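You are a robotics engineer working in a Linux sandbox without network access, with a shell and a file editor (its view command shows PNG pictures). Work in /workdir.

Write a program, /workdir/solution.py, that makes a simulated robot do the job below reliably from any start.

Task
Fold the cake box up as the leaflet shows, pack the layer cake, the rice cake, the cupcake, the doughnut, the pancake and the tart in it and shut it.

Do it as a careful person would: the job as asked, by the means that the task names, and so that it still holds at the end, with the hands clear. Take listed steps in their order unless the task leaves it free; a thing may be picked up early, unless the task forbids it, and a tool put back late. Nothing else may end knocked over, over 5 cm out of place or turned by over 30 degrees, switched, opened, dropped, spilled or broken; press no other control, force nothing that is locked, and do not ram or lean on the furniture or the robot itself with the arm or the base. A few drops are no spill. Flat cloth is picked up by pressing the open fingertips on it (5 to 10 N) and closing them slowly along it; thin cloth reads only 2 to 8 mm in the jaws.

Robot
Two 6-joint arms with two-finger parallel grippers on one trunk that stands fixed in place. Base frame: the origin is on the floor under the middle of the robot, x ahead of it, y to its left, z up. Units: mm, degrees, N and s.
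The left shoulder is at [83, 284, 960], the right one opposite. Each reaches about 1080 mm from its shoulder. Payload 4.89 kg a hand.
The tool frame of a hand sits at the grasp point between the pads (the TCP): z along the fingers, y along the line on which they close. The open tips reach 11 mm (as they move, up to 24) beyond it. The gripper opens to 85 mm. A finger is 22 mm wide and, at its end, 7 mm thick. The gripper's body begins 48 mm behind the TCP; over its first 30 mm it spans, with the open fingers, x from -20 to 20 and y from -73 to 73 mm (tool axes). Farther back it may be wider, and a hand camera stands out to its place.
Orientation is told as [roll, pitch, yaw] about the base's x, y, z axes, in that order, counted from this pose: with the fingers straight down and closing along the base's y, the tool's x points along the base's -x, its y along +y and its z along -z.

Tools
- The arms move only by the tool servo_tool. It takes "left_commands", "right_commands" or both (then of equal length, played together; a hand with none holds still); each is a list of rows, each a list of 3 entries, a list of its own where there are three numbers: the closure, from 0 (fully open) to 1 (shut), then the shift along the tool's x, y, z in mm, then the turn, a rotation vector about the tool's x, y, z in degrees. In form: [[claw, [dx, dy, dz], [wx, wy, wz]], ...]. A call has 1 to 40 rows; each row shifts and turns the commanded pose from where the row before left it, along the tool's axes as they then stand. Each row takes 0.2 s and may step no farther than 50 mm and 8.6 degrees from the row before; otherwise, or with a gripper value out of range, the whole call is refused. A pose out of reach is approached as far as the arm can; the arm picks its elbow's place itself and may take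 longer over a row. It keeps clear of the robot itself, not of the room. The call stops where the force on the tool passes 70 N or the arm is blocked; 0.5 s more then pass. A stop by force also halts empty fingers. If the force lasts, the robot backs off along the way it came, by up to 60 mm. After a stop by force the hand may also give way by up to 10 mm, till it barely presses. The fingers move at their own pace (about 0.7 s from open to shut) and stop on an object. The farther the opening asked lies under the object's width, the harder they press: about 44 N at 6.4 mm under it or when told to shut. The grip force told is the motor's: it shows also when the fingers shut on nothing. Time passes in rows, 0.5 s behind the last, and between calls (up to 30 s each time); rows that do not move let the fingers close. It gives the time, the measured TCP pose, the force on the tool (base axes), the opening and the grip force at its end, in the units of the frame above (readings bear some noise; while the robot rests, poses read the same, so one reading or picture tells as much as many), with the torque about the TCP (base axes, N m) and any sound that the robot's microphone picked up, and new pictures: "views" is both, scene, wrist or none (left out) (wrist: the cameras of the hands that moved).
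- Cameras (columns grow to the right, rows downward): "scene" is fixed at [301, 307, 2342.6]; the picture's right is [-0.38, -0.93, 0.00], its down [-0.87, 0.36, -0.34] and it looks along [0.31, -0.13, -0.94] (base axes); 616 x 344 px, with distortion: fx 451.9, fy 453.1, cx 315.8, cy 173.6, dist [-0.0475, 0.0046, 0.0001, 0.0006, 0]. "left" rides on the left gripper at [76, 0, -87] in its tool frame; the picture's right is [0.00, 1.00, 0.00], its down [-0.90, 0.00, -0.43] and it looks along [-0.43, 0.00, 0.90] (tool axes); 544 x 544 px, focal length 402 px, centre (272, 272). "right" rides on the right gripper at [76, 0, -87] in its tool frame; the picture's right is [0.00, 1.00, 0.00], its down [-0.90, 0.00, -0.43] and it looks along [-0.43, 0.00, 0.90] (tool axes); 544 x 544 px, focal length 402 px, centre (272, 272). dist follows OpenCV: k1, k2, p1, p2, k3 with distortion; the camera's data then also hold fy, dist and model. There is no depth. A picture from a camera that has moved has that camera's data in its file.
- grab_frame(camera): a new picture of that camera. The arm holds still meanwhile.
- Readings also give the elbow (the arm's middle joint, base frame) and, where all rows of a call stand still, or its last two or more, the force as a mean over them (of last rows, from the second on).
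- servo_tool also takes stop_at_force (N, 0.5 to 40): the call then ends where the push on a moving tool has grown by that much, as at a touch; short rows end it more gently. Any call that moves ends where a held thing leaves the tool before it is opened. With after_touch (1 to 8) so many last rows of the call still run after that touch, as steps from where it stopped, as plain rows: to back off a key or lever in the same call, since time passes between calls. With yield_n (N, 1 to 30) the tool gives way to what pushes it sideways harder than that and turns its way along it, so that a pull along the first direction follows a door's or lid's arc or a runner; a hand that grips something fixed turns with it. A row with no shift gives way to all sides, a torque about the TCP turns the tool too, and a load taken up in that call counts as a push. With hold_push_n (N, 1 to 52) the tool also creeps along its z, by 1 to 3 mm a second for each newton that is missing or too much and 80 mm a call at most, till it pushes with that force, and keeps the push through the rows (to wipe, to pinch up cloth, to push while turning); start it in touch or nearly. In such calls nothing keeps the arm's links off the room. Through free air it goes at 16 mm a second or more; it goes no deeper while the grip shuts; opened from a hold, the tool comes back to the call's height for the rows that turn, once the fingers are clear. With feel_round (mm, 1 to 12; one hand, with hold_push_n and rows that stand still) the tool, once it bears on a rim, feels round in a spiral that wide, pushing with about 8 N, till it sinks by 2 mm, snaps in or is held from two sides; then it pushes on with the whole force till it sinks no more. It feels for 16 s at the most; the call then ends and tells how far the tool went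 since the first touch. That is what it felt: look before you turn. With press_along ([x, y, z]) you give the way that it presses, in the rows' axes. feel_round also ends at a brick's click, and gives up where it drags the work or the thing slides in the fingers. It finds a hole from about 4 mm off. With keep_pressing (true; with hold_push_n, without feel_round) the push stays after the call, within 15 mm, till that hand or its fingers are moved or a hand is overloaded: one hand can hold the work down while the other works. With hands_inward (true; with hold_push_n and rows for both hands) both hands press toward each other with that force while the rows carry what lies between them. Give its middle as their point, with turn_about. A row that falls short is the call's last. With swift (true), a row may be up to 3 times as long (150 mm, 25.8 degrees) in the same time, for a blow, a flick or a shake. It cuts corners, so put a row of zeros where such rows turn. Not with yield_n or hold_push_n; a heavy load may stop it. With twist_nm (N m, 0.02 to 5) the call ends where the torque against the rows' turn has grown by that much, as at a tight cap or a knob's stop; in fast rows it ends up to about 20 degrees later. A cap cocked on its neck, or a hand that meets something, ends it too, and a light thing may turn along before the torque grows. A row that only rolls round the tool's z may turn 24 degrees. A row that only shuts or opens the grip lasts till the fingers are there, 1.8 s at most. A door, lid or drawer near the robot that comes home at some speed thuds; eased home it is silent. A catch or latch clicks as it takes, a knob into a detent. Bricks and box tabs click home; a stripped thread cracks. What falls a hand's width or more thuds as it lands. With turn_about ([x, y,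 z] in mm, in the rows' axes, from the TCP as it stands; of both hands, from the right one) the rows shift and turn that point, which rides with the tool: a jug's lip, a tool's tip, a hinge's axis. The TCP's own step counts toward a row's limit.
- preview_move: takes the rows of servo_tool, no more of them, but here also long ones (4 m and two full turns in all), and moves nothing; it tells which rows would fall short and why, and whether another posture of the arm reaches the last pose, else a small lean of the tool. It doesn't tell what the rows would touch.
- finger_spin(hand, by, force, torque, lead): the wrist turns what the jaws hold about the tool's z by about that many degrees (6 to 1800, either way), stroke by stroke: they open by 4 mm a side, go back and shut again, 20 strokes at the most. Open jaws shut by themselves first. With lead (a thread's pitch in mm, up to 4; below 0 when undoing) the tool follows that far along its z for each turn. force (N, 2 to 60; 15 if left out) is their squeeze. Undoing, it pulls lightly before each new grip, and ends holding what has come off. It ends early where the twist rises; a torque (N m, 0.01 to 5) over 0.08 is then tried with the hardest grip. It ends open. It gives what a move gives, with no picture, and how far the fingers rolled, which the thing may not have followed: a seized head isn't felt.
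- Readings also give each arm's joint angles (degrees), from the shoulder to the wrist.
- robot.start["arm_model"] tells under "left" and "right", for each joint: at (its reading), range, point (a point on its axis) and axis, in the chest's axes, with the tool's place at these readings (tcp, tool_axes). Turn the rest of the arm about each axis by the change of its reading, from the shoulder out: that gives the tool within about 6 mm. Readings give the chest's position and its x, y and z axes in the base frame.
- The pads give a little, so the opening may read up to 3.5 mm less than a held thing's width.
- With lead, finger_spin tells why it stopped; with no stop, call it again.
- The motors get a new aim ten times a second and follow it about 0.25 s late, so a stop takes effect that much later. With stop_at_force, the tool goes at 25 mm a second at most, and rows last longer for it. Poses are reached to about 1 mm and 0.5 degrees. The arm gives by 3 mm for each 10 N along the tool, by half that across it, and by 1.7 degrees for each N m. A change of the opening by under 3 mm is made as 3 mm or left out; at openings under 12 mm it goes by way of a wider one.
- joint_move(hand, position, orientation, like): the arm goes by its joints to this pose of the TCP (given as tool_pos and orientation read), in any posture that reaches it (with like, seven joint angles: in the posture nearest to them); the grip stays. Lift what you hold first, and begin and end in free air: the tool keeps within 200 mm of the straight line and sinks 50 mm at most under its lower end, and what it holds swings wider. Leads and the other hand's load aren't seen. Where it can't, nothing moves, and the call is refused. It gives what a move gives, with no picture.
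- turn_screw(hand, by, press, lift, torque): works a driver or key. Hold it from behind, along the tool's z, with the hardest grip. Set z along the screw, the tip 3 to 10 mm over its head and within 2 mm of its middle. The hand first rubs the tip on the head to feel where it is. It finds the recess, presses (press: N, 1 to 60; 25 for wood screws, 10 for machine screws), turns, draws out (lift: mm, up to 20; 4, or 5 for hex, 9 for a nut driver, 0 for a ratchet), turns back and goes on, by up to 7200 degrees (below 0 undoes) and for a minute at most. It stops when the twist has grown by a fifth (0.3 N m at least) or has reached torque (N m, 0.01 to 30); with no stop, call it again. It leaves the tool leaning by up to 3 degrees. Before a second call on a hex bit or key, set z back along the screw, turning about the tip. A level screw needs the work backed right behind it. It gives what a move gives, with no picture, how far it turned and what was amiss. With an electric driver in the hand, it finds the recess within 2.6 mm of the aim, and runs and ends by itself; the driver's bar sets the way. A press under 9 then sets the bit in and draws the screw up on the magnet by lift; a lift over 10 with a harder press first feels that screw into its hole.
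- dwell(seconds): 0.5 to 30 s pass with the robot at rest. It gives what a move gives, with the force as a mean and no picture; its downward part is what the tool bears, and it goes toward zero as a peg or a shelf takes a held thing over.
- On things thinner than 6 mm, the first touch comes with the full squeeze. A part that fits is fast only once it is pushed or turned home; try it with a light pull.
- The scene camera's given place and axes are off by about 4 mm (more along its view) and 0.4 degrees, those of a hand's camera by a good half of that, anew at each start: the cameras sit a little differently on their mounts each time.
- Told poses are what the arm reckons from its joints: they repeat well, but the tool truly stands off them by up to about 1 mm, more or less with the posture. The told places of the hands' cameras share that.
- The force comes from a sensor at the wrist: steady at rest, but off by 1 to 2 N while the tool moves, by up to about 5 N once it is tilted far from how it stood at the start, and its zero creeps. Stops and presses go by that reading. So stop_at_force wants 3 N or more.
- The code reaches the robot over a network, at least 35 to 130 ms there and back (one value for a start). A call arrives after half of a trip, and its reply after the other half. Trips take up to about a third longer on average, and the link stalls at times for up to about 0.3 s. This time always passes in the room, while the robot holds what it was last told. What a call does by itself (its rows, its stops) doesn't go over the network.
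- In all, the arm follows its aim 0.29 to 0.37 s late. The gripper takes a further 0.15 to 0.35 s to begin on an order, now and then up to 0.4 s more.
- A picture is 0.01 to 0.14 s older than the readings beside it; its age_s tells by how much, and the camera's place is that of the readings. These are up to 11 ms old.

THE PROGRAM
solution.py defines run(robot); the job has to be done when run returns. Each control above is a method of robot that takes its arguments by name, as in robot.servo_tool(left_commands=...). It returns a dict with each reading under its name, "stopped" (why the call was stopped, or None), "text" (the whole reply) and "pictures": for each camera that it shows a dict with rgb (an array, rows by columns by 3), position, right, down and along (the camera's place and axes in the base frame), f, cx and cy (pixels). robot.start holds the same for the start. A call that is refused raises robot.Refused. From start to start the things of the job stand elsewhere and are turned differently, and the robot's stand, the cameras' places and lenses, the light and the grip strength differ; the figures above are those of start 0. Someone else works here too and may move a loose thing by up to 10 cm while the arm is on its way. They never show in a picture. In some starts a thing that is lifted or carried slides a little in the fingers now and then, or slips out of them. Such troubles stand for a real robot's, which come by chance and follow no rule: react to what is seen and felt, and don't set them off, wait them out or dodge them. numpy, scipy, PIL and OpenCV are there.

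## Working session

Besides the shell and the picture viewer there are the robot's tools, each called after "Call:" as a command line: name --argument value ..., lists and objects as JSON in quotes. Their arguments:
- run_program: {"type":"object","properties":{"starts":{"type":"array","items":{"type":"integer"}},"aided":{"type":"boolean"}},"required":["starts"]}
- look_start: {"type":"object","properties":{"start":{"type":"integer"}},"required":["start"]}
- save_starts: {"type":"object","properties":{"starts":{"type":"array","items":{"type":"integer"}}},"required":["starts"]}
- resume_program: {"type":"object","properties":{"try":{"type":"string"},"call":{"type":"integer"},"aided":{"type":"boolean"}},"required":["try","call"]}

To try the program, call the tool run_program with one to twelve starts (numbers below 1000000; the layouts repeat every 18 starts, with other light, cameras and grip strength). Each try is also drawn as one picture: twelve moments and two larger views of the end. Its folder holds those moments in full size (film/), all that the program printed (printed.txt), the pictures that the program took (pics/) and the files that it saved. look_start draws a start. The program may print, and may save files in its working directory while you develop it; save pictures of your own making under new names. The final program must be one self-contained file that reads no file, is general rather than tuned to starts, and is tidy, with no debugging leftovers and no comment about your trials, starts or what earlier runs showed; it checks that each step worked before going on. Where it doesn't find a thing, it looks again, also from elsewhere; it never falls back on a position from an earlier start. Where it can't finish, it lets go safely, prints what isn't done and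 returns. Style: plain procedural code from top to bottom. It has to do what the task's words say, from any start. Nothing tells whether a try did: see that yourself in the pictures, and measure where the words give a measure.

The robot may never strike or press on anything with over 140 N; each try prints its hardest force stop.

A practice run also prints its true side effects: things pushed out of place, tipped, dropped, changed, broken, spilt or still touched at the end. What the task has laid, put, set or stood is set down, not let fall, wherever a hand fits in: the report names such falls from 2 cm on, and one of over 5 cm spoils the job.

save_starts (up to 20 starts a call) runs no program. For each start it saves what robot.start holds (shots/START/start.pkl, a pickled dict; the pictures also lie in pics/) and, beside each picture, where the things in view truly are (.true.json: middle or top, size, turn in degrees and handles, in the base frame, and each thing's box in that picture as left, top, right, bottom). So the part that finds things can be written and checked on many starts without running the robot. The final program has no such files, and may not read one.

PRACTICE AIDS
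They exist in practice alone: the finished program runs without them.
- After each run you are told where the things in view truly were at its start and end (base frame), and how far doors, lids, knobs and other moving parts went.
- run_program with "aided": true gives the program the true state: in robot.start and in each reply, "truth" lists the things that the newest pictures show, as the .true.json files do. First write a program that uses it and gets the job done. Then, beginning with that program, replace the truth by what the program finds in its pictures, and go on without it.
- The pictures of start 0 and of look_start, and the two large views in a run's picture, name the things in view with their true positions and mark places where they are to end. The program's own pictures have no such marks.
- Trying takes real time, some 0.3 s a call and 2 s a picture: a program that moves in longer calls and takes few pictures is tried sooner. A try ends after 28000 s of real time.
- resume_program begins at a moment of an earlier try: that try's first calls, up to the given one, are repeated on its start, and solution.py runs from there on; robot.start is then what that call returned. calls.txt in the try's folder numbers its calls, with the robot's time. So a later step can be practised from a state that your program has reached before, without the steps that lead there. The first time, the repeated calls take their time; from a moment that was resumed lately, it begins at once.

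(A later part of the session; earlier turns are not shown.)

```bash
cd /workdir; sed -n 1,420p solution.py
```

```text
"""Folds the cake box, packs the six cakes and shuts the lid.

All work is done in a frame that is mirrored in y where needed, so that the lid lies toward +y.
Hand 'F' works at the box's front end and hand 'L' at its lid end.  The box frame has its origin
on the table under the middle of the base, with y toward the lid.  Units are mm, degrees and N.
"""
import re

import cv2
import numpy as np
from scipy.ndimage import distance_transform_edt, map_coordinates
from scipy.optimize import least_squares
from scipy.spatial.transform import Rotation

X, Y, Z = np.eye(3)
DOWN = np.diag([-1.0, 1.0, -1.0])
END = {'F': -1, 'L': 1}
OPEN = 85.0
TABLE = 740.0  # height of the table top
HOVER = 160.0  # height of the fingertips while the camera looks at a cake, clear of the hand's shadow
CARRY = 78.0   # their height while they carry it
SQUASH = 1.6   # how much they squeeze it at first; a hard grip would leave a dent
CAMERA = np.array([76.0, 0, -87])

# The right half of the flat blank's outline, from the front end to the lid end.
OUTLINE = [(0, -183), (36, -183), (37, -186), (69, -186), (70, -183), (92.4, -183), (95, -139), (133.5, -139),
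           (143.5, -120), (143.5, -80), (144.8, -78), (144.8, 78), (143, 80), (143, 115), (133, 134.4), (96, 134.4),
           (111, 146), (123, 163), (132, 183), (132, 261.5), (92, 277), (87.6, 283), (75.8, 323), (0, 323)]

# Length, width and height of each cake, and how high above its foot the fingertips grip it.
CAKES = {'layer cake': (44, 34, 31, 12), 'rice cake': (44, 34, 31, 12), 'cupcake': (42, 42, 35, 8),
         'doughnut': (46.3, 46.3, 20, 2.5), 'pancake': (52, 30, 23, 2.5), 'tart': (44, 44, 22, 5)}
# The cakes' places in the box: the y of their outer ends, and their x.  The fingers need a lane between
# the two rows.  The long pancake goes between the back ears, where the open lid leaves room behind it.
BERTHS = [(('layer cake', 'rice cake'), -56, (-51, 51)), (('cupcake',), -50, (0,)),
          (('doughnut', 'tart'), 52, (-53, 53)), (('pancake',), 63, (0,))]
# The patch of its own colour that a cake shows from above: length, width, height and the width of its hole.
PATCHES = {'layer cake': (44, 34, 30, 0), 'rice cake': (44, 34, 30, 0), 'cupcake': (38, 38, 24, 0),
           'doughnut': (46, 46, 15, 14), 'pancake': (52, 29, 15, 0), 'tart': (44, 44, 15, 28)}
# Colours against the table's, in shade and in glare, on a log scale: red over green, blue over green, brightness.
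COLOURS = {'table': [(0.03, -0.03, -0.3), (-0.04, 0.05, 0.15)], 'card': [(-0.2, 0.25, -0.2), (-0.31, 0.38, 0.8)],
           'leaf': [(-0.68, -0.42, -0.3), (-0.52, -0.1, 0.12)], 'layer cake': [(0.82, 0.63, -0.75), (0.18, 0.48, 0.25)],
           'rice cake': [(-0.83, -0.52, 0), (-0.54, 0.02, 0.58)], 'cupcake': [(0.06, 0.92, -0.3), (0, 0.76, 0.22)],
           'doughnut': [(0.12, -0.2, -0.15), (0.03, -0.16, 0.28)], 'pancake': [(-0.64, -0.5, 0.15), (-0.54, -0.32, 0.6)],
           'tart': [(-0.03, -0.56, 0.1), (-0.15, -0.47, 0.48)]}

state = {'robot': None, 'side': 1, 'edge': 0.0, 'box': None, 'pinned': None, 'carrying': None, 'packed': [], 'heard': ''}
pose, aim, force, gap, asked, squeeze, table_colour, waiting = {}, {}, {}, {}, {}, {}, {}, {}
mount = {'left': np.zeros(6), 'right': np.zeros(6)}


class Stuck(Exception):
    """A step did not work, and trying again did not help."""


# ---------------------------------------------------------------- geometry

def sin(a):
    return np.sin(np.radians(a))


def cos(a):
    return np.cos(np.radians(a))


def turn(axis, angle):
    return Rotation.from_rotvec(np.asarray(axis, float) * angle, degrees=True).as_matrix()


def placed(points, box):
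    """Points of the box frame in the work frame."""
    return np.asarray(points, float) @ turn(Z, box[2]).T + [box[0], box[1], TABLE]


def in_box(point):
    return turn(Z, -state['box'][2]) @ (point - placed((0, 0, 0), state['box']))


def tip_length(opening):
    return np.interp(opening, [0, 10, 21, 32, 42.5, 53, 64.4, 75, 85.3],
                     [23.7, 24.1, 24.1, 23.5, 22.4, 20.5, 17.9, 14.8, 11.0])


def at(tip, axes, opening, box=None):
    """The waypoint that puts the middle of the fingertips at a point of the box frame."""
    box = state['box'] if box is None else box
    return placed(tip - axes[:, 2] * tip_length(opening), box), turn(Z, box[2]) @ axes, opening


def here(hand, shift=(0, 0, 0), opening=None):
    return aim[hand][0] + shift, aim[hand][1], asked[hand] if opening is None else opening


def leaning(hand, lean, spin=0, ahead=0):
    """Tool axes with the wrist leaning toward the hand's own end, and back toward the robot."""
    return turn(Y, -ahead) @ turn(X, -END[hand] * lean) @ turn(Z, -END[hand] * spin) @ DOWN


def lowest(axes):
    """From the middle of the shut fingertips to their lowest point."""
    return -np.sign(axes[2, 0].round(3)) * 11 * axes[:, 0] - np.sign(axes[2, 1].round(3)) * 7 * axes[:, 1]


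def tip_of(hand):
    point, axes = pose[hand]
    return in_box(point + axes[:, 2] * tip_length(asked[hand]))


def force_on(hand):
    return turn(Z, -state['box'][2]) @ force[hand]


def in_reach(hand, waypoint):
    point, axes, _ = waypoint
    return np.linalg.norm(point - 242 * axes[:, 2] - [60, END[hand] * 420, 960]) < 905


def first_in_reach(hand, waypoints):
    return next((waypoint for waypoint in waypoints if in_reach(hand, waypoint)), waypoints[-1])


# ---------------------------------------------------------------- moving

def arm(hand):
    return 'right' if (hand == 'F') == (state['side'] > 0) else 'left'


def note(reply):
    mirror = np.array([1.0, state['side'], 1.0])
    for hand in 'FL':
        name = arm(hand)
        if name + '_tool_pos' in reply:
            axes = Rotation.from_euler('xyz', reply[name + '_orientation'], degrees=True).as_matrix() @ DOWN
            pose[hand] = (mirror * reply[name + '_tool_pos'], mirror[:, None] * axes * mirror)
            force[hand] = mirror * reply[name + '_wrist_force']
            gap[hand] = reply[name + '_opening']
            squeeze[hand] = reply[name + '_gripper_force']
    if state['pinned'] and force[state['pinned'][0]][2] > 15:
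        hand, offset = state['pinned']
        state['box'] = np.append(pose[hand][0][:2] + offset, state['box'][2])
    state['heard'] += ' '.join(line for line in reply['text'].split('\n') if line.startswith('heard'))
    return reply


def take_stock(reply):
    note(reply)
    for hand in 'FL':
        aim[hand], asked[hand] = pose[hand], min(gap[hand], OPEN)


def wait(seconds):
    note(state['robot'].dwell(seconds=seconds))


def holding(hand, grip=0.2):
    """A light grip hardly stands out from the noise of the grip force, so readings are summed till the case is plain."""
    excess = squeeze[hand] - grip
    for reading in range(12):
        if not -0.8 < excess < 0.5:
            break
        wait(0.5)
        excess += squeeze[hand] - grip
    return excess > 0


def rows_of(start, waypoints, step):
    """Servo rows through the waypoints, each with the number of the waypoint it leads to."""
    (p0, a0), side, rows = start, state['side'], []
    for number, (p1, a1, opening) in enumerate(waypoints):
        w = Rotation.from_matrix(a0.T @ a1).as_rotvec(degrees=True)
        n = int(max(1, np.ceil(np.linalg.norm(p1 - p0) / step), np.ceil(np.linalg.norm(w) / 8)))
        for i in range(n):
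            shift = (a0 @ turn(w, i / n)).T @ (p1 - p0) / n
            closure = float(np.clip(1 - opening / 85.3, 0, 1))
            rows.append(([closure, (shift * [1, side, 1]).tolist(), (w / n * [side, 1, side]).tolist()], number))
        p0, a0 = p1, a1
    return rows


def move(ways, step=40, resumes=20, **options):
    """Leads each hand through its waypoints.  True if they got to the end."""
    rows = {hand: rows_of(aim[hand], way, step) for hand, way in ways.items()}
    count = max(map(len, rows.values()))
    for hand, way in ways.items():
        rows[hand] += [([rows[hand][-1][0][0], [0, 0, 0], [0, 0, 0]], len(way) - 1)] * (count - len(rows[hand]))
        asked[hand] = way[-1][2]
    for first in range(0, count, 40):
        commands = {arm(hand) + '_commands': [row for row, _ in rows[hand][first:first + 40]] for hand in ways}
        reply = note(state['robot'].servo_tool(**commands, views='none', **options))
        if reply['stopped'] or 'out of reach' in reply['text']:
            for hand in ways:
                aim[hand] = pose[hand]
            stop = re.search(r'stopped in row (\d+) \((\w+) hand\): (.*)', reply['text'])
            if not (stop and resumes and may_go_on(ways, *stop.groups()[1:])):
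                return False
            row = first + int(stop.group(1)) - 1
            return move({hand: way[rows[hand][row][1]:] for hand, way in ways.items()}, step, resumes - 1, **options)
    for hand, way in ways.items():
        aim[hand] = way[-1][:2]
        if 'hold_push_n' in options:
            aim[hand] = (pose[hand][0] - force[hand] / 2.7, aim[hand][1])
        elif np.linalg.norm(force[hand]) < 2 and np.linalg.norm(aim[hand][0] - pose[hand][0]) > 1.5:
            aim[hand] = pose[hand]
    return True


def may_go_on(hands, stopped_arm, reason):
    """After a stop: a cake may only have stirred in the fingers, or a jolt may have eased the hand that pins the box."""
    if 'left the tool' in reason:
        return not state['carrying'] or holding(state['carrying'])
    holder = state['pinned'] and state['pinned'][0]
    if not holder or holder in hands or arm(holder) != stopped_arm:
        return False
    spot, aim[holder] = here(holder), pose[holder]
    return bear_down(holder, spot)


def go(hand, *waypoints, step=40):
    """A move that has to get through."""
    if not move({hand: waypoints}, step):
        raise Stuck('the %s hand was held up on its way' % arm(hand))


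def touch(hand, waypoint, step=3, push=4):
    """Creeps toward the waypoint.  True if the hand met something."""
    return not move({hand: [waypoint]}, step, stop_at_force=push)


def bear_down(hand, waypoint):
    """Feels for the card at the waypoint and presses it onto the table.  The press lasts while the other hand works."""
    touch(hand, waypoint, step=5)
    if tip_of(hand)[2] > 16:
        return False
    down = (aim[hand][1].T @ -Z * [1, state['side'], 1]).tolist()
    move({hand: [here(hand)] * 6}, hold_push_n=40, keep_pressing=True, press_along=down)
    return force[hand][2] > 25


# ---------------------------------------------------------------- seeing

def look(hand):
    """A picture of the hand's camera, with the camera's place and axes in the work frame."""
    name = arm(hand)
    return as_view(note(state['robot'].grab_frame(camera=name))['pictures'][name], name, gap[hand])


def as_view(picture, name, opening):
    mirror = np.array([1.0, state['side'], 1.0])
    rows, columns = np.indices(picture['rgb'].shape[:2])
    fingers = (rows > picture['cy'] + 44) & (np.abs(columns - picture['cx']) > 1.5 * opening - 15)
    return {'arm': name, 'rgb': cv2.GaussianBlur(picture['rgb'].astype(np.float32), (0, 0), 0.7),
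            'clear': (~fingers).astype(np.float32), 'position': mirror * picture['position'], 'f': picture['f'],
            'axes': mirror[:, None] * np.column_stack([picture[k] for k in ('right', 'down', 'along')]),
            'centre': np.array([picture['cx'], picture['cy']]) - 0.5}


def camera_of(view, error=None):
    """The camera's place and axes, corrected for how it sits on its mount."""
    error = mount[view['arm']] if error is None else error
    return view['position'] + view['axes'] @ error[:3], view['axes'] @ turn(error[3:], 1)


def pixels_of(view, points):
    position, axes = camera_of(view)
    local = (points - position) @ axes
    return view['centre'] + view['f'] * local[..., :2] / np.maximum(local[..., 2:], 1)


def points_of(view, pixels, height, error=None):
    """Where the rays through the pixels come down to the height."""
    position, axes = camera_of(view, error)
    rays = np.concatenate([(pixels - view['centre']) / view['f'], np.ones_like(pixels[..., :1])], -1) @ axes.T
    return position + rays * ((height - position[2]) / rays[..., 2])[..., None]


def colours_at(view, points):
    """The colours at a grid of points, and which of the points are in sight."""
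    pixels = pixels_of(view, points).astype(np.float32)
    return (cv2.remap(view['rgb'], pixels, None, cv2.INTER_LINEAR),
            cv2.remap(view['clear'], pixels, None, cv2.INTER_LINEAR) > 0.99)


def grid(xs, ys, height):
    x, y = np.meshgrid(xs, ys, indexing='ij')
    return np.stack([x, y, np.full_like(x, height)], -1)


def whole(half):
    return half + [(-x, y) for x, y in half[::-1]]


def edges_along(corners, height=3.0):
    """Points and outward normals along a line of corners that runs anticlockwise round the card."""
    points, normals = [], []
    for a, b in zip(np.array(corners[:-1], float), np.array(corners[1:], float)):
        length = np.linalg.norm(b - a)
        for distance in np.arange(5, length - 4.9, 4):
            points.append([*(a + (b - a) * distance / length), height])
            normals.append([(b - a)[1] / length, (a - b)[0] / length, 0])
    return np.array(points), np.array(normals)


def find_edges(view, edges, box, width):
    """Searches across the expected edges for the step from white card to what lies beside it."""
    points, normals = edges
    offsets = np.arange(-width - 2, width + 2.1, 0.5)
    lines = placed(points[:, None] + offsets[:, None] * normals[:, None], box)
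    colours, clear = colours_at(view, lines)
    blue = colours[..., 2]
    drop = (blue[:, :-6] - blue[:, 6:]) / (blue[:, :-6] + 20)
    slope = np.maximum(blue[:, :-1] - blue[:, 1:], 0) ** 2 + 1e-6
    near = np.abs(np.arange(slope.shape[1]) - (drop.argmax(1)[:, None] + 2.5)) <= 4
    found = (slope * near * (offsets[:-1] + 0.25)).sum(1) / (slope * near).sum(1)
    good = clear.all(1) & (drop.max(1) > 0.2)
    return good, pixels_of(view, placed(points + found[:, None] * normals, box))[good], clear.all(1)


def fit_box(views, edges, box, widths=(10, 5, 3), calibrate=False):
    """Fits the box's place, and the cameras' mounts if asked, to the edges.  Also gives the share that fits."""
    points, normals = edges
    arms = sorted({view['arm'] for view in views}) if calibrate else []
    values = np.concatenate([box, *[mount[name] for name in arms]])
    stiffness = np.concatenate([[0.05] * 3, *[[0.5] * 3 + [4] * 3 for _ in arms]])
    usual = np.concatenate([box, np.zeros(6 * len(arms))])

    def misses(values):
        errors, parts = dict(zip(arms, values[3:].reshape(-1, 6))), []
        for view, (good, pixels, _) in zip(views, found):
            expected = placed(points[good], values[:3])
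            seen = points_of(view, pixels, expected[:, 2], errors.get(view['arm']))
            parts.append(((seen - expected) * (normals[good] @ turn(Z, values[2]).T)).sum(1))
        return np.concatenate(parts)

    for width in widths:
        found = [find_edges(view, edges, values[:3], width) for view in views]
        for scale in (width, width / 3, width / 6):
            weights = 1 / np.hypot(1, misses(values) / scale) ** 2
            values = least_squares(lambda v: np.append(weights * misses(v), stiffness * (v - usual)),
                                   values, x_scale='jac').x
        mount.update(zip(arms, values[3:].reshape(-1, 6)))
    in_sight = max(sum(clear.sum() for _, _, clear in found), 0.75 * len(points) if len(views) > 1 else 40)
    return values[:3], (np.abs(misses(values)) < 1.2).sum() / in_sight


def spot_box(views, stage, yaws):
    """The rough place of the box, by matching its shape from above against what is white on the table."""
    tray = [(0, -83), (98, -83), (98, 80)]
    lid = [corner for corner in OUTLINE if corner[1] > 140]
    half = {'flat': OUTLINE, 'walled': [(0, -183), (96, -183), (98, 80)] + lid, 'lid': tray + lid, 'locked': tray + lid,
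            'tray': tray + [(94, 250), (0, 250)]}[stage]
    xs, ys = np.arange(400, 1200, 4.0), np.arange(-700, 700, 4.0)
    ground = grid(xs, ys, TABLE)
    white, seen = np.zeros(ground.shape[:2], np.float32), np.zeros(ground.shape[:2], np.float32)
    for view in views:
        colours, clear = colours_at(view, ground)
        red, blue = colours[..., 0], colours[..., 2]
        low, high = np.percentile(blue[clear & (red > np.median(red[clear]))], [10, 97])
        white += clear * np.clip(6 * ((blue - low) / (high - low) - 0.55), -1, 1)
        seen += clear
    white *= (xs[:, None] > state['edge']) / np.maximum(seen, 1)
    best = (-np.inf, None)
    for yaw in yaws:
        shape = np.zeros((181, 181), np.uint8)
        corners = np.array(whole(half)) @ turn(Z, yaw)[:2, :2].T / 4 + 90
        cv2.fillPoly(shape, [(corners[:, ::-1] * 16).round().astype(np.int32)], 1, shift=4)
        inner = cv2.erode(shape, np.ones((9, 9)))
        template = 2.0 * shape - cv2.dilate(shape, np.ones((9, 9))) - 0.7 * inner
        score = cv2.filter2D(white, -1, template.astype(np.float32), borderType=cv2.BORDER_CONSTANT)
        i, j = np.unravel_index(score.argmax(), score.shape)
        if score[i, j] > best[0]:
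            best = (score[i, j], np.array([xs[i], ys[j], yaw]))
    return best[1]


def edges_of(stage):
    """The edges of the box that stand out against the table at a stage of the folding."""
    flat = edges_along(whole(OUTLINE))
    if stage == 'flat':
        return flat
    rim = [edges_along([(97, -75), (97, 75)], 49.7), edges_along([(-95.3, 75), (-95.3, -75)], 49.7),
           edges_along([(-90, -83.5), (90, -83.5)], 51)]
    front, lid = ([part[keep] for part in flat] for keep in (flat[0][:, 1] < -141, flat[0][:, 1] > 150))
    parts = {'walled': [front, lid], 'lid': [lid], 'locked': [lid, rim[2]], 'tray': rim}[stage]
    return np.vstack([part[0] for part in parts]), np.vstack([part[1] for part in parts])


def viewpoint(hand, y, height, spin=0):
    """The waypoint from which the camera has a spot on the box's middle line in the middle of its clear field."""
    axes, box = turn(Z, spin) @ DOWN, state['box']
    offset = height * (Z + 0.235 * axes[:, 0]) - axes @ CAMERA
    tilts = [turn(Y, -ahead) for ahead in (0, 4, 8, 12, 16)]
    return first_in_reach(hand, [(placed(y * Y + tilt @ offset, box), turn(Z, box[2]) @ tilt @ axes, OPEN)
                                 for tilt in tilts])


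def look_over_box(stage, height=390, spin=0):
    ends = {'F': -50 if stage == 'tray' else -90, 'L': 210}
    move({hand: [viewpoint(hand, ends[hand], height, spin)] * 2 for hand in 'FL'})
    return [look(hand) for hand in 'FL']


def locate(stage):
    """Measures where the box is, searching the whole table if it is not where it was."""
    edges, last = edges_of(stage), state['box']
    shift = lambda box: np.abs(box - state['box']).max()
    for height in (390, 450, 350, 500, 420):
        views = look_over_box(stage, height)
        fits = [fit_box(views, edges, state['box'])]
        if fits[0][1] < 0.8:
            rough = spot_box(views, stage, range(-45, 46, 3))
            fits += [fit_box(views, edges, start + [0, y, 0], (14, 6, 3))
                     for start in (fits[0][0], rough) for y in (-20, 0, 20)]
        box, share = max(fits, key=lambda fit: fit[1] - 0.1 * (shift(fit[0]) > 30))
        settled = share >= 0.5 and shift(box) < 30
        state['box'] = box if share >= 0.5 else last
        if settled:
            return dict(zip('FL', views))
    raise Stuck('the box was not found')
```

```bash
cd /workdir; sed -n 420,800p solution.py
```

```text
def learn_table_colour(views):
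    """Notes for each camera how the table looks beside the blank; all other colours are told against it."""
    points, normals = edges_of('flat')
    beside = placed(points + 18 * normals, state['box'])
    beside = beside[None, beside[:, 0] > np.median(beside[:, 0])]
    for name in mount:
        samples = [colours_at(view, beside) for view in views if view['arm'] == name]
        table_colour[name] = np.median(np.vstack([colours[clear] for colours, clear in samples]), 0)


def likeness(view, points, kind):
    """1 where the colour is nearest to that kind's, 0 where it is not or out of sight."""
    colours, clear = colours_at(view, points)
    logs = np.log((colours + 4) / (table_colour[view['arm']] + 4))
    tone, off = np.stack([logs[..., 0] - logs[..., 1], logs[..., 2] - logs[..., 1], 0.4 * logs[..., 1]], -1), {}
    for name, ends in COLOURS.items():
        dull, shiny = np.array(ends) * [1, 1, 0.4]
        share = np.clip((tone - dull) @ (shiny - dull) / np.sum((shiny - dull) ** 2), 0, 1)
        off[name] = np.linalg.norm(tone - dull - share[..., None] * (shiny - dull), axis=-1)
    own = off.pop(kind)
    return clear * np.clip((np.minimum(np.min(list(off.values()), 0), 0.3) - own) / 0.05, 0, 1).astype(np.float32)


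def contours(view, points, pitch):
    """1 where a sharp step in colour runs close by.  A cake has such an outline, and glare has none."""
    logs = cv2.GaussianBlur(np.log(colours_at(view, points)[0] + 8), (0, 0), 0.8 / pitch)
    span = cv2.morphologyEx(logs, cv2.MORPH_GRADIENT, np.ones((5, 5) if pitch < 2 else (3, 3))).max(-1)
    return np.clip(span / 0.15 - 1, 0, 1)


def spot_cake(views, name, xs, ys, foot=10, least=0.5):
    """The x, y and yaw at which a patch of the cake's colour and shape lies within the grid, or None."""
    length, width, height, hole = PATCHES[name]
    ground, pitch = grid(xs, ys, TABLE + foot + height), xs[1] - xs[0]
    u, v = grid(*[np.arange(-40, 40.1, pitch)] * 2, 0).transpose(2, 0, 1)[:2]
    match = lambda picture, template: cv2.filter2D(picture, -1, template.astype(np.float32), borderType=cv2.BORDER_CONSTANT)
    best = (least, None)
    for view in views:
        like, sharp = likeness(view, ground, name), contours(view, ground, pitch)
        for place in state['packed']:
            like[np.linalg.norm(ground[..., :2] - placed(place, state['box'])[:2], axis=-1) < 22] = 0
        for yaw in range(0, 180 if length > width else 1, 3 if pitch < 2 else 10):
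            along, across = u * cos(yaw) + v * sin(yaw), v * cos(yaw) - u * sin(yaw)
            outside = (np.maximum(np.abs(along) - length / 2, np.abs(across) - width / 2) if length > width
                       else np.hypot(u, v) - width / 2)
            inner = np.clip(0.5 - outside / pitch, 0, 1) * (np.hypot(u, v) >= hole / 2)
            ring, rim = np.clip(0.5 + outside / pitch, 0, 1) * (outside < 10), np.abs(outside) < 1.5
            score = match(like, inner / inner.sum() - ring / ring.sum()) - 0.4 * (1 - match(sharp, rim / rim.sum()))
            i, j = np.unravel_index(score.argmax(), score.shape)
            if score[i, j] > best[0]:
                best = (score[i, j], np.array([xs[i], ys[j], yaw]))
    return best[1]


# ---------------------------------------------------------------- finding the blank and bringing it to the table's edge

def survey(y, x=640, pitch=6):
    """Pictures of the table from high up, with the hands that far to either side."""
    move({hand: [(np.array([x, END[hand] * y, 1140.0]), turn(Y, -pitch) @ DOWN, OPEN)] * 2 for hand in 'FL'})
    return [look(hand) for hand in 'FL']


def find_blank():
    for y, x in ((160, 640), (260, 700), (160, 560)):
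        views = survey(y, x)
        box, share = fit_box(views, edges_of('flat'), spot_box(views, 'flat', range(-180, 180, 3)), (12, 6), True)
        if share > 0.6:
            state['side'] = 1 if cos(box[2]) > 0 else -1
            state['box'] = np.array([box[0], state['side'] * box[1], (state['side'] * box[2] + 90) % 180 - 90])
            take_stock(state['robot'].dwell(seconds=0.5))
            return
    raise Stuck('the flat box was not found')


def calibrate():
    """Finds how the hand cameras sit on their mounts, from pictures of the blank with the hands turned."""
    for attempt in range(3):
        for name in mount:
            mount[name] = np.zeros(6)
        views = []
        for spin, height in ((-80, 330), (80, 330), (0, 390)):
            views += look_over_box('flat', height, spin)
        state['box'], share = fit_box(views, edges_of('flat'), state['box'], calibrate=True)
        if share > 0.75:
            return learn_table_colour(views)
        locate('flat')
    raise Stuck('the pictures of the flat box do not agree')


def feel_table_edge():
    y = placed([(x, y, 0) for x, y in whole(OUTLINE)], state['box'])[:, 1].min() - 35
    spot = lambda x, z: at(np.array([x, y, z]), DOWN, 0, box=(0, 0, 0))
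    for x in (555, 480):
        go('F', spot(x, 110), spot(x, 15))
        if not touch('F', spot(x, -12), step=5) and touch('F', spot(state['box'][0], -12), step=5):
            state['edge'] = pose['F'][0][0] + 11
            return go('F', here('F', -25 * X), here('F', 130 * Z - 25 * X))
        go('F', here('F', 110 * Z))
    raise Stuck("the table's edge was not found")


def map_boards():
    """A function that tells how far points on the table are from the leaf boards, whose rims stand out round the green."""
    xs, ys = np.arange(450, 1150, 4.0), np.arange(-750, 750, 4.0)
    green = sum(likeness(view, grid(xs, ys, TABLE + 10), kind)
                for view in survey(380, 660) for kind in ('leaf', 'rice cake', 'pancake'))
    green = cv2.morphologyEx((green > 0).astype(np.uint8), cv2.MORPH_OPEN, np.ones((3, 3)))
    green[xs < state['edge']] = 0
    distance = 4 * distance_transform_edt(green == 0) - 10
    return lambda points: map_coordinates(distance, [(points[:, 0] - xs[0]) / 4, (points[:, 1] - ys[0]) / 4],
                                          order=1, mode='nearest')


def plan_slide(room):
    """The blank's way to a place where its near side overhangs the table, with it and the fingers clear of the boards."""
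    start, pushing, creasing = state['box'], (104, 300), (0, 360, 0)
    rim = np.vstack([edges_of('flat')[0][::3], [(x, y, 0) for x, y in whole(OUTLINE + [pushing])]])
    goals = [np.array([state['edge'] + 42, y, 0]) for y in range(-220, 140, 5)]
    goal = max(goals, key=lambda box: min(room(placed([*rim, creasing], box)).min(), 30) - 0.1 * abs(box[1] + 50))
    count = int(max(np.linalg.norm(goal[:2] - start[:2]) / 10, abs(goal[2] - start[2]) / 2, 2))
    share = np.linspace(0, 1, count + 1)[:, None]
    bends = [np.array([0, y, yaw]) for y in range(-50, 51, 10) for yaw in (-4, 0, 4)]
    way = lambda bend: start + (goal - start) * share + bend * sin(180 * share ** 0.7)
    clearance = lambda bend: sum(min(room(placed(rim, box)).min(), 16) for box in way(bend))
    return way(max(bends, key=lambda bend: clearance(bend) - 0.05 * np.abs(bend).sum()))


def slide_blank(room):
    """Pushes the blank along with a fingertip in a notch of its outline at either end."""
    for attempt in range(5):
        locate('flat')
        way = plan_slide(room)
        if (np.abs(way[-1] - way[0]) < [7, 20, 2.5]).all():
            return
        notch, off, axes = {}, {}, {}
        for hand, corner in (('F', np.array([95.0, -152, 0])), ('L', np.array([84.0, 294, 0]))):
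            flank = np.array([-1 if (placed(corner, way[-1]) - placed(corner, way[0]))[0] > 8 else 1, 1, 1])
            notch[hand], off[hand] = corner * flank, np.array([14, 4 * END[hand], 0]) * flank
            axes[hand] = leaning(hand, 12 * (hand == 'F'), 0, 25 * flank[0] if flank[0] > 0 else -12)
        spot = lambda hand, z, clear=1, box=None: at(notch[hand] + clear * off[hand] + z * Z - lowest(axes[hand]),
                                                     axes[hand], 0, box)
        move({hand: [spot(hand, 110), spot(hand, 10)] for hand in 'FL'})
        level = {}
        for hand in 'FL':
            felt = touch(hand, spot(hand, -6))
            level[hand] = (tip_of(hand) + lowest(axes[hand]))[2] - 1 if felt else 0.3
        move({hand: [spot(hand, level[hand])] + [spot(hand, level[hand], 0, box) for box in [way[0], *way, way[-1]]]
              for hand in 'FL'}, step=15)
        state['box'] = way[-1]
        move({hand: [spot(hand, 3), spot(hand, 110)] for hand in 'FL'})
    raise Stuck("the flat box would not come to the table's edge")


# ---------------------------------------------------------------- holding and creasing

def other(hand):
    return 'L' if hand == 'F' else 'F'


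def let_go(hand):
    state['pinned'] = None
    go(hand, here(hand, -110 * aim[hand][1][:, 2]), step=10)


def hold(hand, y, stage, then=None):
    """Locates the box and pins it to the table at a point of its middle line, where it is then to show those edges."""
    axes, edges = leaning(hand, 30, 90), edges_of(then or stage)
    for attempt in range(3):
        view = locate(stage)[other(hand)]
        seen = 1 if then else fit_box([view], edges, state['box'], (3,))[1]
        go(hand, at(np.array([0, y, 5]) - 130 * axes[:, 2], axes, 30), at(np.array([0, y, 5]) - 60 * axes[:, 2], axes, 30))
        if bear_down(hand, at(np.array([0, y, 0]), axes, 30)):
            box, share = fit_box([look(other(hand))], edges, state['box'], (5, 3))
            stayed = share > 0.3 and np.abs(box - state['box']).max() < (7 if share > 0.7 else 4)
            if stayed or seen < 0.6:
                state['pinned'] = (hand, (box if stayed and share > 0.7 else state['box'])[:2] - pose[hand][0][:2])
                return
        let_go(hand)
    raise Stuck('the box could not be held down')


def bore(load, hand):
    """How much of an earlier force reading has gone, now that the hand is clear."""
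    wait(0.8)
    return np.linalg.norm(load - force_on(hand))


def pry_up(hand, hinge, out, length, axes):
    """Lifts a flat panel by the grip of a finger's flank on its edge.  Gives where the hinge and the table were felt."""
    face, miss = 11, 0
    for attempt in range(4):
        outside = hinge + out * (length + face + 7 + miss)
        go(hand, at(outside + 70 * Z, axes, 0), at(outside + 10 * Z, axes, 0))
        touch(hand, at(outside - 8 * Z, axes, 0))
        low, free = tip_of(hand)[2], force_on(hand)
        if not touch(hand, at(outside - 16 * out + low * Z, axes, 0), step=1.5):
            go(hand, at(outside + 70 * Z, axes, 0))
            continue
        miss = (tip_of(hand) - hinge) @ out - face - length
        arc = lambda a, press=9 + attempt: at(hinge + out * (miss + length * cos(a) + 1.5 * sin(a) + face - press)
                                              + Z * (low - 2 + length * sin(a)), axes, 0)
        go(hand, *[arc(0, press) for press in (0, 2, 4, 6, 8)],
           *[arc(a) for a in (0, 0, 0, 2, 4, 7, 10, 14, 20, 26, 32, 36, 36, 36)])
        push = (force_on(hand) - free) @ out
        go(hand, arc(36, 0), at(hinge + out * (length + face + 7 + miss) + 22 * Z, axes, 0))
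        if push > 4:
            return hinge + out * miss, low
    raise Stuck('a panel would not come up from the table')


def crease(hand, hinge, out, length, angle, axes, seconds):
    """Folds a flat panel past the angle at which it is to stay, since the card springs back."""
    hinge, out = np.array([*hinge, 0.0]), np.array([*out, 0.0])
    face, heel = 11, -lowest(axes)[2]
    felt, low = pry_up(hand, hinge, out, length, axes)

    def arc(a):
        flank = felt + out * (1.5 * sin(a) + face - np.interp(a, [25, 60], [5.5, 2.5]))
        if a <= 90:
            return at(flank + out * length * cos(a) + Z * (max(low, heel) + length * (sin(a) - sin(11))), axes, 0)
        return at(flank + out * (length - 10) * cos(a) + Z * (heel + 0.5 + (length - 10) * sin(a) - 1.5 * cos(a)), axes, 0)

    go(hand, at(felt + out * (length + face + 5) + Z * max(low, heel), axes, 0),
       *[arc(a) for a in (11, 11, 11, *range(14, angle, 6), angle)])
    wait(seconds)
    load = force_on(hand)
    go(hand, *[arc(a) for a in np.linspace(angle, angle / 2, 6)], at(felt + out * (0.4 * length + face) + 70 * Z, axes, 0))
    if bore(load, hand) < 1.2:
        raise Stuck('a panel slipped from the finger')


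def fold_ear(hand, flank, first, seconds):
    """Sweeps the ear at the hand's own end of a side wall into the box, lifting it over the slots in the base."""
    end = END[hand]

    def spot(a, z=None, off=0):
        along, normal = np.array([-flank * sin(a), end * cos(a), 0]), np.array([flank * cos(a), end * sin(a), 0])
        flesh = max(np.abs(normal) @ [11, 7, 0], np.abs(normal) @ [8, 13, 0])
        radius, height = np.interp(a, [45, 110], [44, 35]), np.interp(a, [45, 110], [8, 22])
        point = np.array([flank * 96.5, end * 78.2, z or height]) + radius * along + (1.5 + flesh + off) * normal
        return at(point, leaning(hand, np.interp(a, [0, 60], [12, 0])), 0)

    for attempt in range(3):
        off = 10 if first else 42
        go(hand, spot(first, 85, off), spot(first, 14, off), *[spot(a) for a in range(first, 71, 10)])
        if move({hand: [spot(a) for a in (*range(80, 162, 10), 162)]}, stop_at_force=6):
            wait(seconds)
            load = force_on(hand)
            go(hand, *[spot(a, 22) for a in np.linspace(162, 65, 6)], spot(65, 85))
            if bore(load, hand) > 0.3:
                return
        else:
            wall = lambda x, z: at(np.array([flank * x, end * 45, z]), DOWN, 0)
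            go(hand, spot(60, 22), spot(60, 85), wall(75, 85), wall(75, 36),
               wall(92, 36), wall(92, 36), wall(75, 36), wall(75, 85), step=20)
        first = 20
    raise Stuck('an ear would not fold')


def fold_sides_and_ears():
    hold('L', 25, 'flat')
    for flank in (-1, 1):
        lean = next((a for a in (0, 8, 15) if in_reach('F', at(np.array([flank * 165, -15, 0]), leaning('F', a), 0))), 20)
        crease('F', (flank * 96.5, -15), (flank, 0), 48.2, 152, leaning('F', lean), 10)
    for flank in (1, -1):
        fold_ear('F', flank, 0, 1.5)
    let_go('L')
    hold('F', -20, 'walled')
    for flank in (1, -1):
        fold_ear('L', flank, 0, 1.5)
    let_go('F')


# ---------------------------------------------------------------- the double front wall

def finger(hand, point, lean, across, opening=0):
    """The waypoint that has a point of the fingertips, that far along the jaws' line, at the given point."""
    axes = leaning(hand, lean)
    return at(point - axes[:, 1] * across, axes, opening)


def reach_under(hand, outside, end):
    """Slips the fingertips under an end of the card, at an x outside the table's edge.  Gives the x that was free."""
    for x in (outside, outside - 7):
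        spot = lambda beyond, z: finger(hand, np.array([x, end + END[hand] * beyond, z]), 45, -END[hand] * 7)
        go(hand, spot(32, 130), spot(32, 22))
        if not touch(hand, spot(32, -26), step=5, push=5):
            go(hand, spot(-12, -26), spot(-13, -5), step=6)
            return x * X
    raise Stuck('there is no room to reach under the card')


def front_point(wall, roll, distance):
    """A point on the inner wall's outer face, with the front wall raised and the rest rolled over by these angles."""
    way = lambda a: np.array([0, -cos(a), sin(a)])
    return (np.array([0, -81.5, 1.5]) + 48 * way(wall) + 7 * way(wall + min(roll / 2, 60))
            + distance * way(wall + roll) + 1.5 * way(wall + roll - 90))


def square_sides():
    for flank in (1, -1):
        spot = lambda x, z: at(np.array([flank * x, -45, z]), DOWN, 0)
        go('F', spot(135, 85), spot(135, 36))
        go('F', *[spot(106, 36)] * 3, step=8)
        go('F', spot(125, 36), spot(125, 85))


def raise_front():
    """Stands the front wall up from its overhanging corner and creases the roll."""
    for attempt in range(3):
        corner = reach_under('F', min(state['edge'] - placed((0, -183, 0), state['box'])[0] - 28, -60), -183)
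        go('F', *[finger('F', front_point(a, 10, 33) + corner * np.interp(a, [15, 50], [1, 0]),
                         np.interp(a, [30, 90], [45, 30]), 7) for a in range(2, 91, 4)])
        go('F', *[finger('F', front_point(91, a, 32), np.interp(a, [10, 90], [30, 0]), np.interp(a, [85, 100], [7, -7]))
                  for a in range(15, 126, 10)], step=4)
        wait(3)
        load = force_on('F')
        go('F', *[finger('F', front_point(wall, roll, 38), 0, 7)
                  for wall, roll in ((90, 100), (90, 80), (80, 65), (65, 55), (45, 45))], step=8)
        if bore(load, 'F') > 1.5:
            return
    raise Stuck('the front wall would not come up')


def pinch_front():
    """Straddles the front wall and rolls the inner wall down against it.  True if the two lie together."""
    line = -35 * X

    def pinch(roll):
        # The finger goes low on the inner wall and then rises, which draws the tabs over the base.
        point, lean = front_point(90, roll, np.interp(roll, [125, 155, 180], [32, 43, 36])) + line, (180 - roll) / 2
        opening = (point[1] + 83.5) / cos(lean)
        return finger('F', point, lean, opening / 2, opening - np.interp(roll, [155, 180], [0, 4]))

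    go('F', *[finger('F', front_point(42, 42, 38) + line, 45, 28, 56)] * 3)
    go('F', *[finger('F', front_point(wall, roll, 34) + line, 45, 28, 56)
              for wall, roll in ((50, 50), (65, 60), (80, 70), (90, 80), (90, 90))], step=6)
    go('F', *[pinch(roll) for roll in (*range(97, 150, 7), *range(150, 181, 3))], step=3)
    wait(0.8)
    height, lift = tip_of('F')[2], 0
    while gap['F'] > 13 and lift < 12:
        lift += 3
        go('F', *[at(line + [0, gap['F'] / 2 - 84, height + lift], DOWN, 6.5)] * 4)
    # The base comes up a little with the wall.  It is eased down, so that it does not snap back under the other hand.
    go('F', here('F', -lift / 3 * Z), step=1.5)
    return gap['F'] <= 13


def press_tabs_home():
    """While one hand guides the double wall low down, the other presses its top till the tabs click into their slots."""
    axes = leaning('L', 25)
    top = lambda z, back=0: at(np.array([75, -75, z]) - back * axes[:, 2], axes, 0)
    guide = lambda opening: at(np.array([-35, -78, 8]), DOWN, opening)
    go('F', *[here('F', opening=14)] * 3, guide(14), *[guide(9.5)] * 5, step=5)
    state['pinned'] = None
    go('L', here('L', (0, 0, 25)), here('L', (0, 20, 60)), at(np.array([55, -10, 65]), leaning('L', 35, 90), 30),
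       top(65, 60), top(64))
    for opening in (9.5, 6.5, 10.5, 6.5):
        go('F', *[guide(opening)] * 6)
        go('L', *[top(32)] * 4, step=3)
        go('L', top(50), step=6)
        if 'click' in state['heard']:
            break
    go('F', *[guide(16)] * 4)
    go('L', top(38), top(38), top(64), step=6)
    go('L', top(65, 110))


def lock_front():
    for attempt in range(5):
        hold('L', 25, 'lid' if attempt else 'walled')
        square_sides()
        if attempt == 0:
            raise_front()
        state['heard'] = ''
        if pinch_front():
            press_tabs_home()
        else:
            let_go('L')
        go('F', *[here('F', opening=40)] * 4, here('F', 100 * Z, 40))
```

```bash
cd /workdir; sed -n 800,1162p solution.py
```

```text
        go('F', *[here('F', opening=40)] * 4, here('F', 100 * Z, 40))
        if 'click' in state['heard']:
            return
    raise Stuck('the front wall did not lock')


# ---------------------------------------------------------------- the lid

def behind_lid(angle, distance):
    """A point on the outer face of the back wall and the lid, raised in one line by the angle."""
    return np.array([0, 81.5 + distance * cos(angle) + 1.5 * sin(angle), 1.5 + distance * sin(angle) - 1.5 * cos(angle)])


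def raise_lid():
    """Stands the back wall and the lid up from under the overhanging wing.  They spring half way back."""
    hold('F', -20, 'locked')
    for flank in (1, -1):
        fold_ear('L', flank, 70, 5)
    for attempt in range(3):
        wing = reach_under('L', -112, 273.5)
        back = lambda angle, distance=179: finger('L', behind_lid(angle, distance) + wing, 45, -7)
        go('L', *[back(a) for a in range(0, 100, 3)], step=10)
        wait(5)
        go('L', *[back(a) for a in range(96, 23, -4)], back(24, 260))
        go('L', here('L', 130 * Z), *[viewpoint('L', 380, 390)] * 2)
        flap = placed(grid(np.arange(-20, 60.0), np.arange(305, 318.0), 3), state['box'])
        if likeness(look('L'), flap, 'card').mean() < 0.3:
            return let_go('F')
    raise Stuck('the lid would not come up')


def crease_wings_and_flap():
    """The box is rocked onto its lid for this, and back onto its base afterwards.  The flap gets
    only half a crease: it has to spring against the front wall to keep the lid shut."""
    hold('F', 180, 'tray', 'lid')
    for flank in (-1, 1):
        crease('L', (flank * 92.2, 228), (flank, 0), 40, 163, DOWN, 5)
    crease('L', (0, 282.6), (0, 1), 40.4, 90, leaning('L', 0, 90), 0.5)
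    go('L', here('L', 100 * Y), viewpoint('L', 330, 390))
    let_go('F')
    over_base = lambda z: at(np.array([0, 20, z]), leaning('F', 0, 90), 0)
    go('F', here('F', 70 * Z), over_base(170), over_base(70))
    touch('F', over_base(6), step=4)
    go('F', over_base(170))


def push_onto_table():
    """Two fingertips on the near wall push the tray in from the table's edge."""
    for attempt in range(3):
        locate('tray')
        way = state['edge'] + 106 - state['box'][0]
        if way < 8:
            return
        spot = lambda x, z, box=None: at(np.array([x, 8, z]), DOWN, OPEN, box)
        goal = np.array([state['box'][0] + way, state['box'][1], 0])
        go('F', spot(-125, 100), spot(-125, 22))
        go('F', spot(-109, 22), spot(-109, 22, goal), step=8)
        state['box'] = goal
        go('F', spot(-125, 22), spot(-125, 100))
    raise Stuck('the tray would not come onto the table')


# ---------------------------------------------------------------- packing

def find_cake(name, views):
    """Where the cake is.  Views from other places are added to those given, till one shows it plainly."""
    for station in ((380, 660), (520, 720), (240, 720), (450, 560), (140, 620), None):
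        spot = spot_cake(views, name, np.arange(state['edge'], 1120, 2), np.arange(-750, 750, 2.0),
                         least=0.65 if station else 0.5)
        if spot is not None:
            return spot
        if station:
            views += survey(*station)
    raise Stuck('the %s was not found' % name)


def plan_berths(spots):
    """Each cake's hand and berth.  The one of a pair that is harder to reach goes to
    the far side, where a slanting hand clears the near wall."""
    halfway = np.median([spot[1] for spot in spots.values()])
    hands = {name: 'L' if spot[1] > halfway else 'F' for name, spot in spots.items()}
    stretch = lambda name: np.linalg.norm(spots[name][:2] - [60, END[hands[name]] * 420])
    return {name: (hands[name], (x, y)) for names, y, xs in BERTHS for name, x in zip(sorted(names, key=stretch), xs)}


def in_tray(spot):
    return (np.abs(in_box([spot[0], spot[1], 0])[:2]) < [96, 81]).all()


def spare(spot):
    """How much wider than a cake the fingers open on their way down to it."""
    return 9 if in_tray(spot) else 16


def finger_room(frame, across):
    """How far the open fingers stay from the box's walls, ears and lid, and from the other cakes."""
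    inner = (across + spare(frame)) / 2
    corners = placed([(u, side * v, 0) for u in (-11, 0, 11) for v in (inner, inner + 13) for side in (-1, 1)], frame)
    x, y, _ = np.array([in_box(corner) for corner in corners]).T
    walls = (np.min([95 - np.abs(x), 73 + y, np.where(np.abs(x) < 30, 95, 73) - y], 0) if in_tray(frame)
             else np.maximum(np.abs(x) - 98, np.abs(y - 83) - 167))
    cakes = [placed(place, state['box']) for place in state['packed']] + list(waiting.values())
    return np.min([walls] + [np.linalg.norm(corners[:, :2] - cake[:2], axis=1) - 22 for cake in cakes])


def plan_grasp(hand, name, spot, berth):
    """A grasp with room, in reach and nearly upright; end to end if it can be, which is gentlest on a long cake.
    Gives its frame on the table, its axes, the width in the jaws and the place in the box."""
    length, width = CAKES[name][:2]
    if length == width:
        outward = np.degrees(np.arctan2(spot[1] - END[hand] * 420, spot[0] - 60))
        ways = [(yaw, width) for yaw in (outward, *(state['box'][2] + np.array([0, 85, -85, 45, -45])))]
    else:
        ways = [(spot[2] + 90, length), (spot[2], width)]
    grasps = []
    for ahead in (0, 10, 20, 30, 40):
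        for yaw, across in ways:
            frame, axes = np.array([spot[0], spot[1], (yaw + 90) % 180 - 90]), leaning(hand, 0, 0, ahead)
            place = np.array([berth[0], berth[1] - np.sign(berth[1]) * across / 2, 0])
            if in_reach(hand, at(CARRY * Z, axes, 0, frame)) and in_reach(hand, at(place + CARRY * Z, axes, 0)):
                merit = (min(finger_room(frame, across), 10), -max(ahead, 20), across)
                grasps.append((merit, frame, axes, across, place))
    if not grasps:
        raise Stuck('the %s is out of reach' % name)
    return max(grasps, key=lambda grasp: grasp[0])[1:]


def hover(hand, frame, axes, opening):
    """The waypoint for a look at what lies under the frame's origin."""
    return first_in_reach(hand, [at(HOVER * Z, turn(turn(Z, -frame[2]) @ Y, -ahead) @ axes, opening, frame)
                                 for ahead in (0, 5, 10, 15)])


def apart(one, another):
    return np.inf if another is None else np.linalg.norm(one[:2] - another[:2])


def spot_near(view, name, spot, least=0.4):
    return spot_cake([view], name, spot[0] + np.arange(-130, 131), spot[1] + np.arange(-130, 131),
                     foot=3 if in_tray(spot) else 10, least=least)


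def note_neighbours(view, spot):
    """Keeps up with the waiting cakes about a spot, as far as the view shows them plainly."""
    for name in waiting:
        seen = spot_near(view, name, spot, 0.65) if apart(spot, waiting[name]) < 200 else None
        if seen is not None:
            waiting[name] = seen


def close_in(hand, name, spot, berth):
    """Brings the open fingers right over the cake, and follows it if it has been moved.  Gives where it is, or None."""
    for attempt in range(4):
        frame, axes, across, _ = plan_grasp(hand, name, spot, berth)
        go(hand, hover(hand, frame, axes, across + spare(spot)))
        view = look(hand)
        aimed, spot = spot, spot_near(view, name, spot)
        if spot is None:
            return None
        note_neighbours(view, spot)
        if apart(aimed, spot) < 25:
            frame, axes, across, _ = plan_grasp(hand, name, spot, berth)
            go(hand, *[at(z * Z, axes, across + spare(spot), frame) for z in (120, 62, 62)], step=25)
            if (attempt and apart(aimed, spot) < 4) or apart(spot, spot_near(look(hand), name, spot)) < 7:
                return spot
            go(hand, here(hand, 50 * Z))


def pick(hand, name, spot, berth):
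    """Lifts the cake in a grip too light to dent it.
    Gives the fingertips' places for it in the box and where it was, or None."""
    frame, axes, across, place = plan_grasp(hand, name, spot, berth)
    above = lambda z, opening=across + spare(spot): at(z * Z, axes, opening, frame)
    touch(hand, above(-3), push=3)
    low = tip_of(hand)[2]
    foot = 3 if in_tray(spot) else low + lowest(axes)[2]
    height = max(foot + CAKES[name][3], low + 2)
    if foot > 15 or height > foot + CAKES[name][2] - 8:
        return None
    for squash in SQUASH + 0.8 * np.arange(4):
        go(hand, *[above(height, across + 3)] * 5)
        go(hand, *[above(height, across - squash)] * 8)
        wait(1.5)
        if holding(hand, 0.55):
            break
    go(hand, above(CARRY, asked[hand]), step=12)
    if holding(hand):
        return (place + (3 + height - foot) * Z, axes, state['box']), (height * Z, axes, frame)


def way_in(hand, x):
    """A low way into the box: straight over the front wall, or round the lid's far side and over the side wall."""
    corners = [(x, -130)] if hand == 'F' else [(128, 330), (128, 230), (128, 70)]
    return [first_in_reach(hand, [at(np.array([*corner, CARRY + 2 * ahead]), leaning(hand, 0, 0, ahead), asked[hand])
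                                  for ahead in (0, 10, 20, 30)])
            for corner in corners if END[hand] * (tip_of(hand)[1] - corner[1]) > 0]


def set_down(hand, way, tip, axes, frame):
    """Carries the cake along the way and lowers it onto a place.  False if it slipped out or met something."""
    over = lambda z: at(np.array([*tip[:2], z]), axes, asked[hand], frame)
    if move({hand: way + [over(CARRY)]}) and holding(hand) and not touch(hand, over(tip[2] + 14), step=5, push=4):
        held = holding(hand)
        touch(hand, over(tip[2] - 0.5), step=1.5, push=3)
        return held
    return False


def carry(hand, name, spot, berth):
    """Takes the cake to its place, or back if that is blocked.  True if it was set down in the box."""
    places, stands = pick(hand, name, spot, berth), False
    if places:
        state['carrying'], way = hand, way_in(hand, berth[0])
        stands = set_down(hand, way, *places[0])
        if not stands and holding(hand):
            back = [here(hand, (CARRY - tip_of(hand)[2]) * Z)] + way[::-1]
            if not set_down(hand, back, *places[1]) and holding(hand):
                raise Stuck('there is no room to set the %s down' % name)
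        state['carrying'] = None
        go(hand, *[here(hand, opening=asked[hand] + 8)] * 6)
    go(hand, here(hand, 45 * Z), step=12)
    return stands


def pack_cake(name, spot, hand, berth):
    """A cake that slipped from the fingers is taken up again, wherever it came to lie."""
    for attempt in range(8):
        move({other(hand): [viewpoint(other(hand), -330 * END[hand], 390)]})
        seen = close_in(hand, name, spot, berth)
        stands = seen is not None and carry(hand, name, seen, berth)
        place = plan_grasp(hand, name, spot if seen is None else seen, berth)[3]
        move({hand: [here(hand, (HOVER - tip_of(hand)[2]) * Z, 60)] * 2})
        views = [look(hand), *locate('tray').values()]
        goal = placed(place, state['box'])
        spot = spot_cake(views, name, goal[0] + np.arange(-50, 51), goal[1] + np.arange(-50, 51), foot=3)
        spot = find_cake(name, views) if spot is None else spot
        if stands and np.abs(spot[:2] - goal[:2]).max() < 9 + 3 * attempt:
            break
    if not in_tray(spot):
        raise Stuck('the %s would not go into the box' % name)
    state['packed'].append(in_box([spot[0], spot[1], TABLE]))


def pack_cakes():
    views = []
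    waiting.update({name: find_cake(name, views) for name in CAKES})
    plan = plan_berths(waiting)
    locate('tray')
    for name in CAKES:
        pack_cake(name, waiting.pop(name), *plan[name])


# ---------------------------------------------------------------- shutting

def on_lid(angle, distance, flap=0, down=0):
    """A point on the outer face of the lid, tipped forward on the upright back wall, or that far down its flap."""
    way = lambda a: np.array([0, cos(a), sin(a)])
    return (np.array([0, 81.5, 1.5]) + 48.2 * way(91) + distance * way(91 + angle)
            + down * way(91 + angle + flap) + 1.5 * way(1 + angle + flap))


def over_back_edge(angle, distance=48, z=32, spare=0):
    """The waypoint that has one finger on the lid and the other behind the back wall."""
    top, rear = on_lid(angle, distance), np.array([0, 83.0, z])
    lean = np.degrees(np.arctan2(top[2] - rear[2], rear[1] - top[1]))
    return at((top + rear) / 2 + spare * np.array([0, 0.75, 0.75]), leaning('L', lean), np.linalg.norm(rear - top) + spare)


def tip_lid_over():
    """One hand braces the front wall while the other brings the lid over, till its flap hangs before that wall."""
    brace = lambda y, z: at(np.array([0, y, z]), leaning('F', 45), 0)
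    back = lambda angle, distance: finger('L', behind_lid(angle, distance), 45, -7)
    go('F', brace(-140, 110), brace(-120, 20), brace(-90, 20))
    go('L', back(45, 350), back(15, 290), back(18, 176))
    go('L', *[back(a, np.interp(a, [50, 85], [176, 110])) for a in range(25, 91, 5)])
    go('L', *[finger('L', on_lid(a, 55), np.interp(a, [10, 70], [45, 20]), -7) for a in range(5, 61, 5)], step=5)
    go('L', over_back_edge(58, 50, 34, 4), over_back_edge(58, 50, 34), step=2)
    go('L', over_back_edge(62, 48, 34), over_back_edge(68), step=3)
    go('F', brace(-140, 20))


def tuck_flap():
    """Bends the flap in behind the front wall while the lid comes down, and presses the lid home."""
    def push(angle, flap, down, higher):
        point = on_lid(angle, 153, flap, down)
        return at(np.array([0, point[1] - 11, max(point[2] + higher, 58)]), leaning('F', 0, 90), 0)

    go('F', at(np.array([0, -150, 75]), leaning('F', 0, 90), 0))
    go('F', *[push(68, flap, 38, np.interp(flap, [75, 100], [-8, 2])) for flap in (48, 75, 90, 100, 106, 106)], step=3)
    for angle in (72, 76, 80):
        move({'L': [over_back_edge(angle + 2, 48, 30)], 'F': [push(angle, 100, 28, 0)]}, step=3)
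    move({'L': [over_back_edge(angle, 48, 30) for angle in (86, 90, 93, 93)], 'F': [here('F', -1.5 * Y)]}, step=3)
    go('F', here('F', -15 * Y), step=5)
    press = lambda y, z: at(np.array([0, y, z]), leaning('F', 15, 90), 0)
    go('F', press(-100, 100), press(-58, 90))
    touch('F', press(-58, 49), push=15)
    let_go('L')
    wait(2)
    go('F', here('F', 11 * Z), step=3)
    let_go('F')


def lid_is_shut():
    """Measures the lid's height from the shift of its print between two pictures."""
    move({'L': [viewpoint('L', 330, 390)]})
    views = []
    for y in (-100, 40):
        move({'F': [viewpoint('F', y, 340)] * 2})
        views.append(look('F'))

    def match(z):
        points = placed(grid(np.arange(-70, 70.0), np.arange(-65, 0.0), z), state['box'])
        return np.corrcoef([colours_at(view, points)[0][..., 1].ravel() for view in views])[0, 1]

    height = max(range(10, 130), key=match)
    return 42 <= height <= 54 and match(height) > 0.7


def shut_lid():
    for attempt in range(3):
        locate('tray')
        tip_lid_over()
        tuck_flap()
        wait(5)
        if lid_is_shut():
            return move({'F': [viewpoint('F', -330, 390)]})
    raise Stuck('the lid would not stay shut')


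# ---------------------------------------------------------------- the job

def withdraw():
    """Sets down what is carried, opens the fingers and backs both hands off."""
    state['pinned'] = None
    for hand in 'FL':
        if state['carrying'] == hand:
            touch(hand, here(hand, (TABLE + 25 - aim[hand][0][2]) * Z), step=4)
            state['carrying'] = None
        opening = min(gap[hand] + 12 * (gap[hand] > 3), OPEN)
        move({hand: [here(hand, opening=opening)] * 5 + [here(hand, -100 * aim[hand][1][:, 2], opening)]}, step=15)


def bring_blank_to_edge():
    find_blank()
    calibrate()
    feel_table_edge()
    slide_blank(map_boards())


def run(robot):
    state['robot'] = robot
    take_stock(robot.start)
    steps = [('bringing the flat box to hand', bring_blank_to_edge), ('folding the sides and ears', fold_sides_and_ears),
             ('locking the front wall', lock_front), ('raising the lid', raise_lid),
             ('folding the wings and flap', crease_wings_and_flap), ('pushing the box onto the table', push_onto_table),
             ('packing the cakes', pack_cakes), ('shutting the box', shut_lid)]
    for number, (_, step) in enumerate(steps):
        try:
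            step()
        except (Stuck, robot.Refused) as trouble:
            print('Stopped: %s. Not done: %s.' % (trouble, ', '.join(name for name, _ in steps[number:])))
            return withdraw()
    print('The box is folded, packed and shut.')
```

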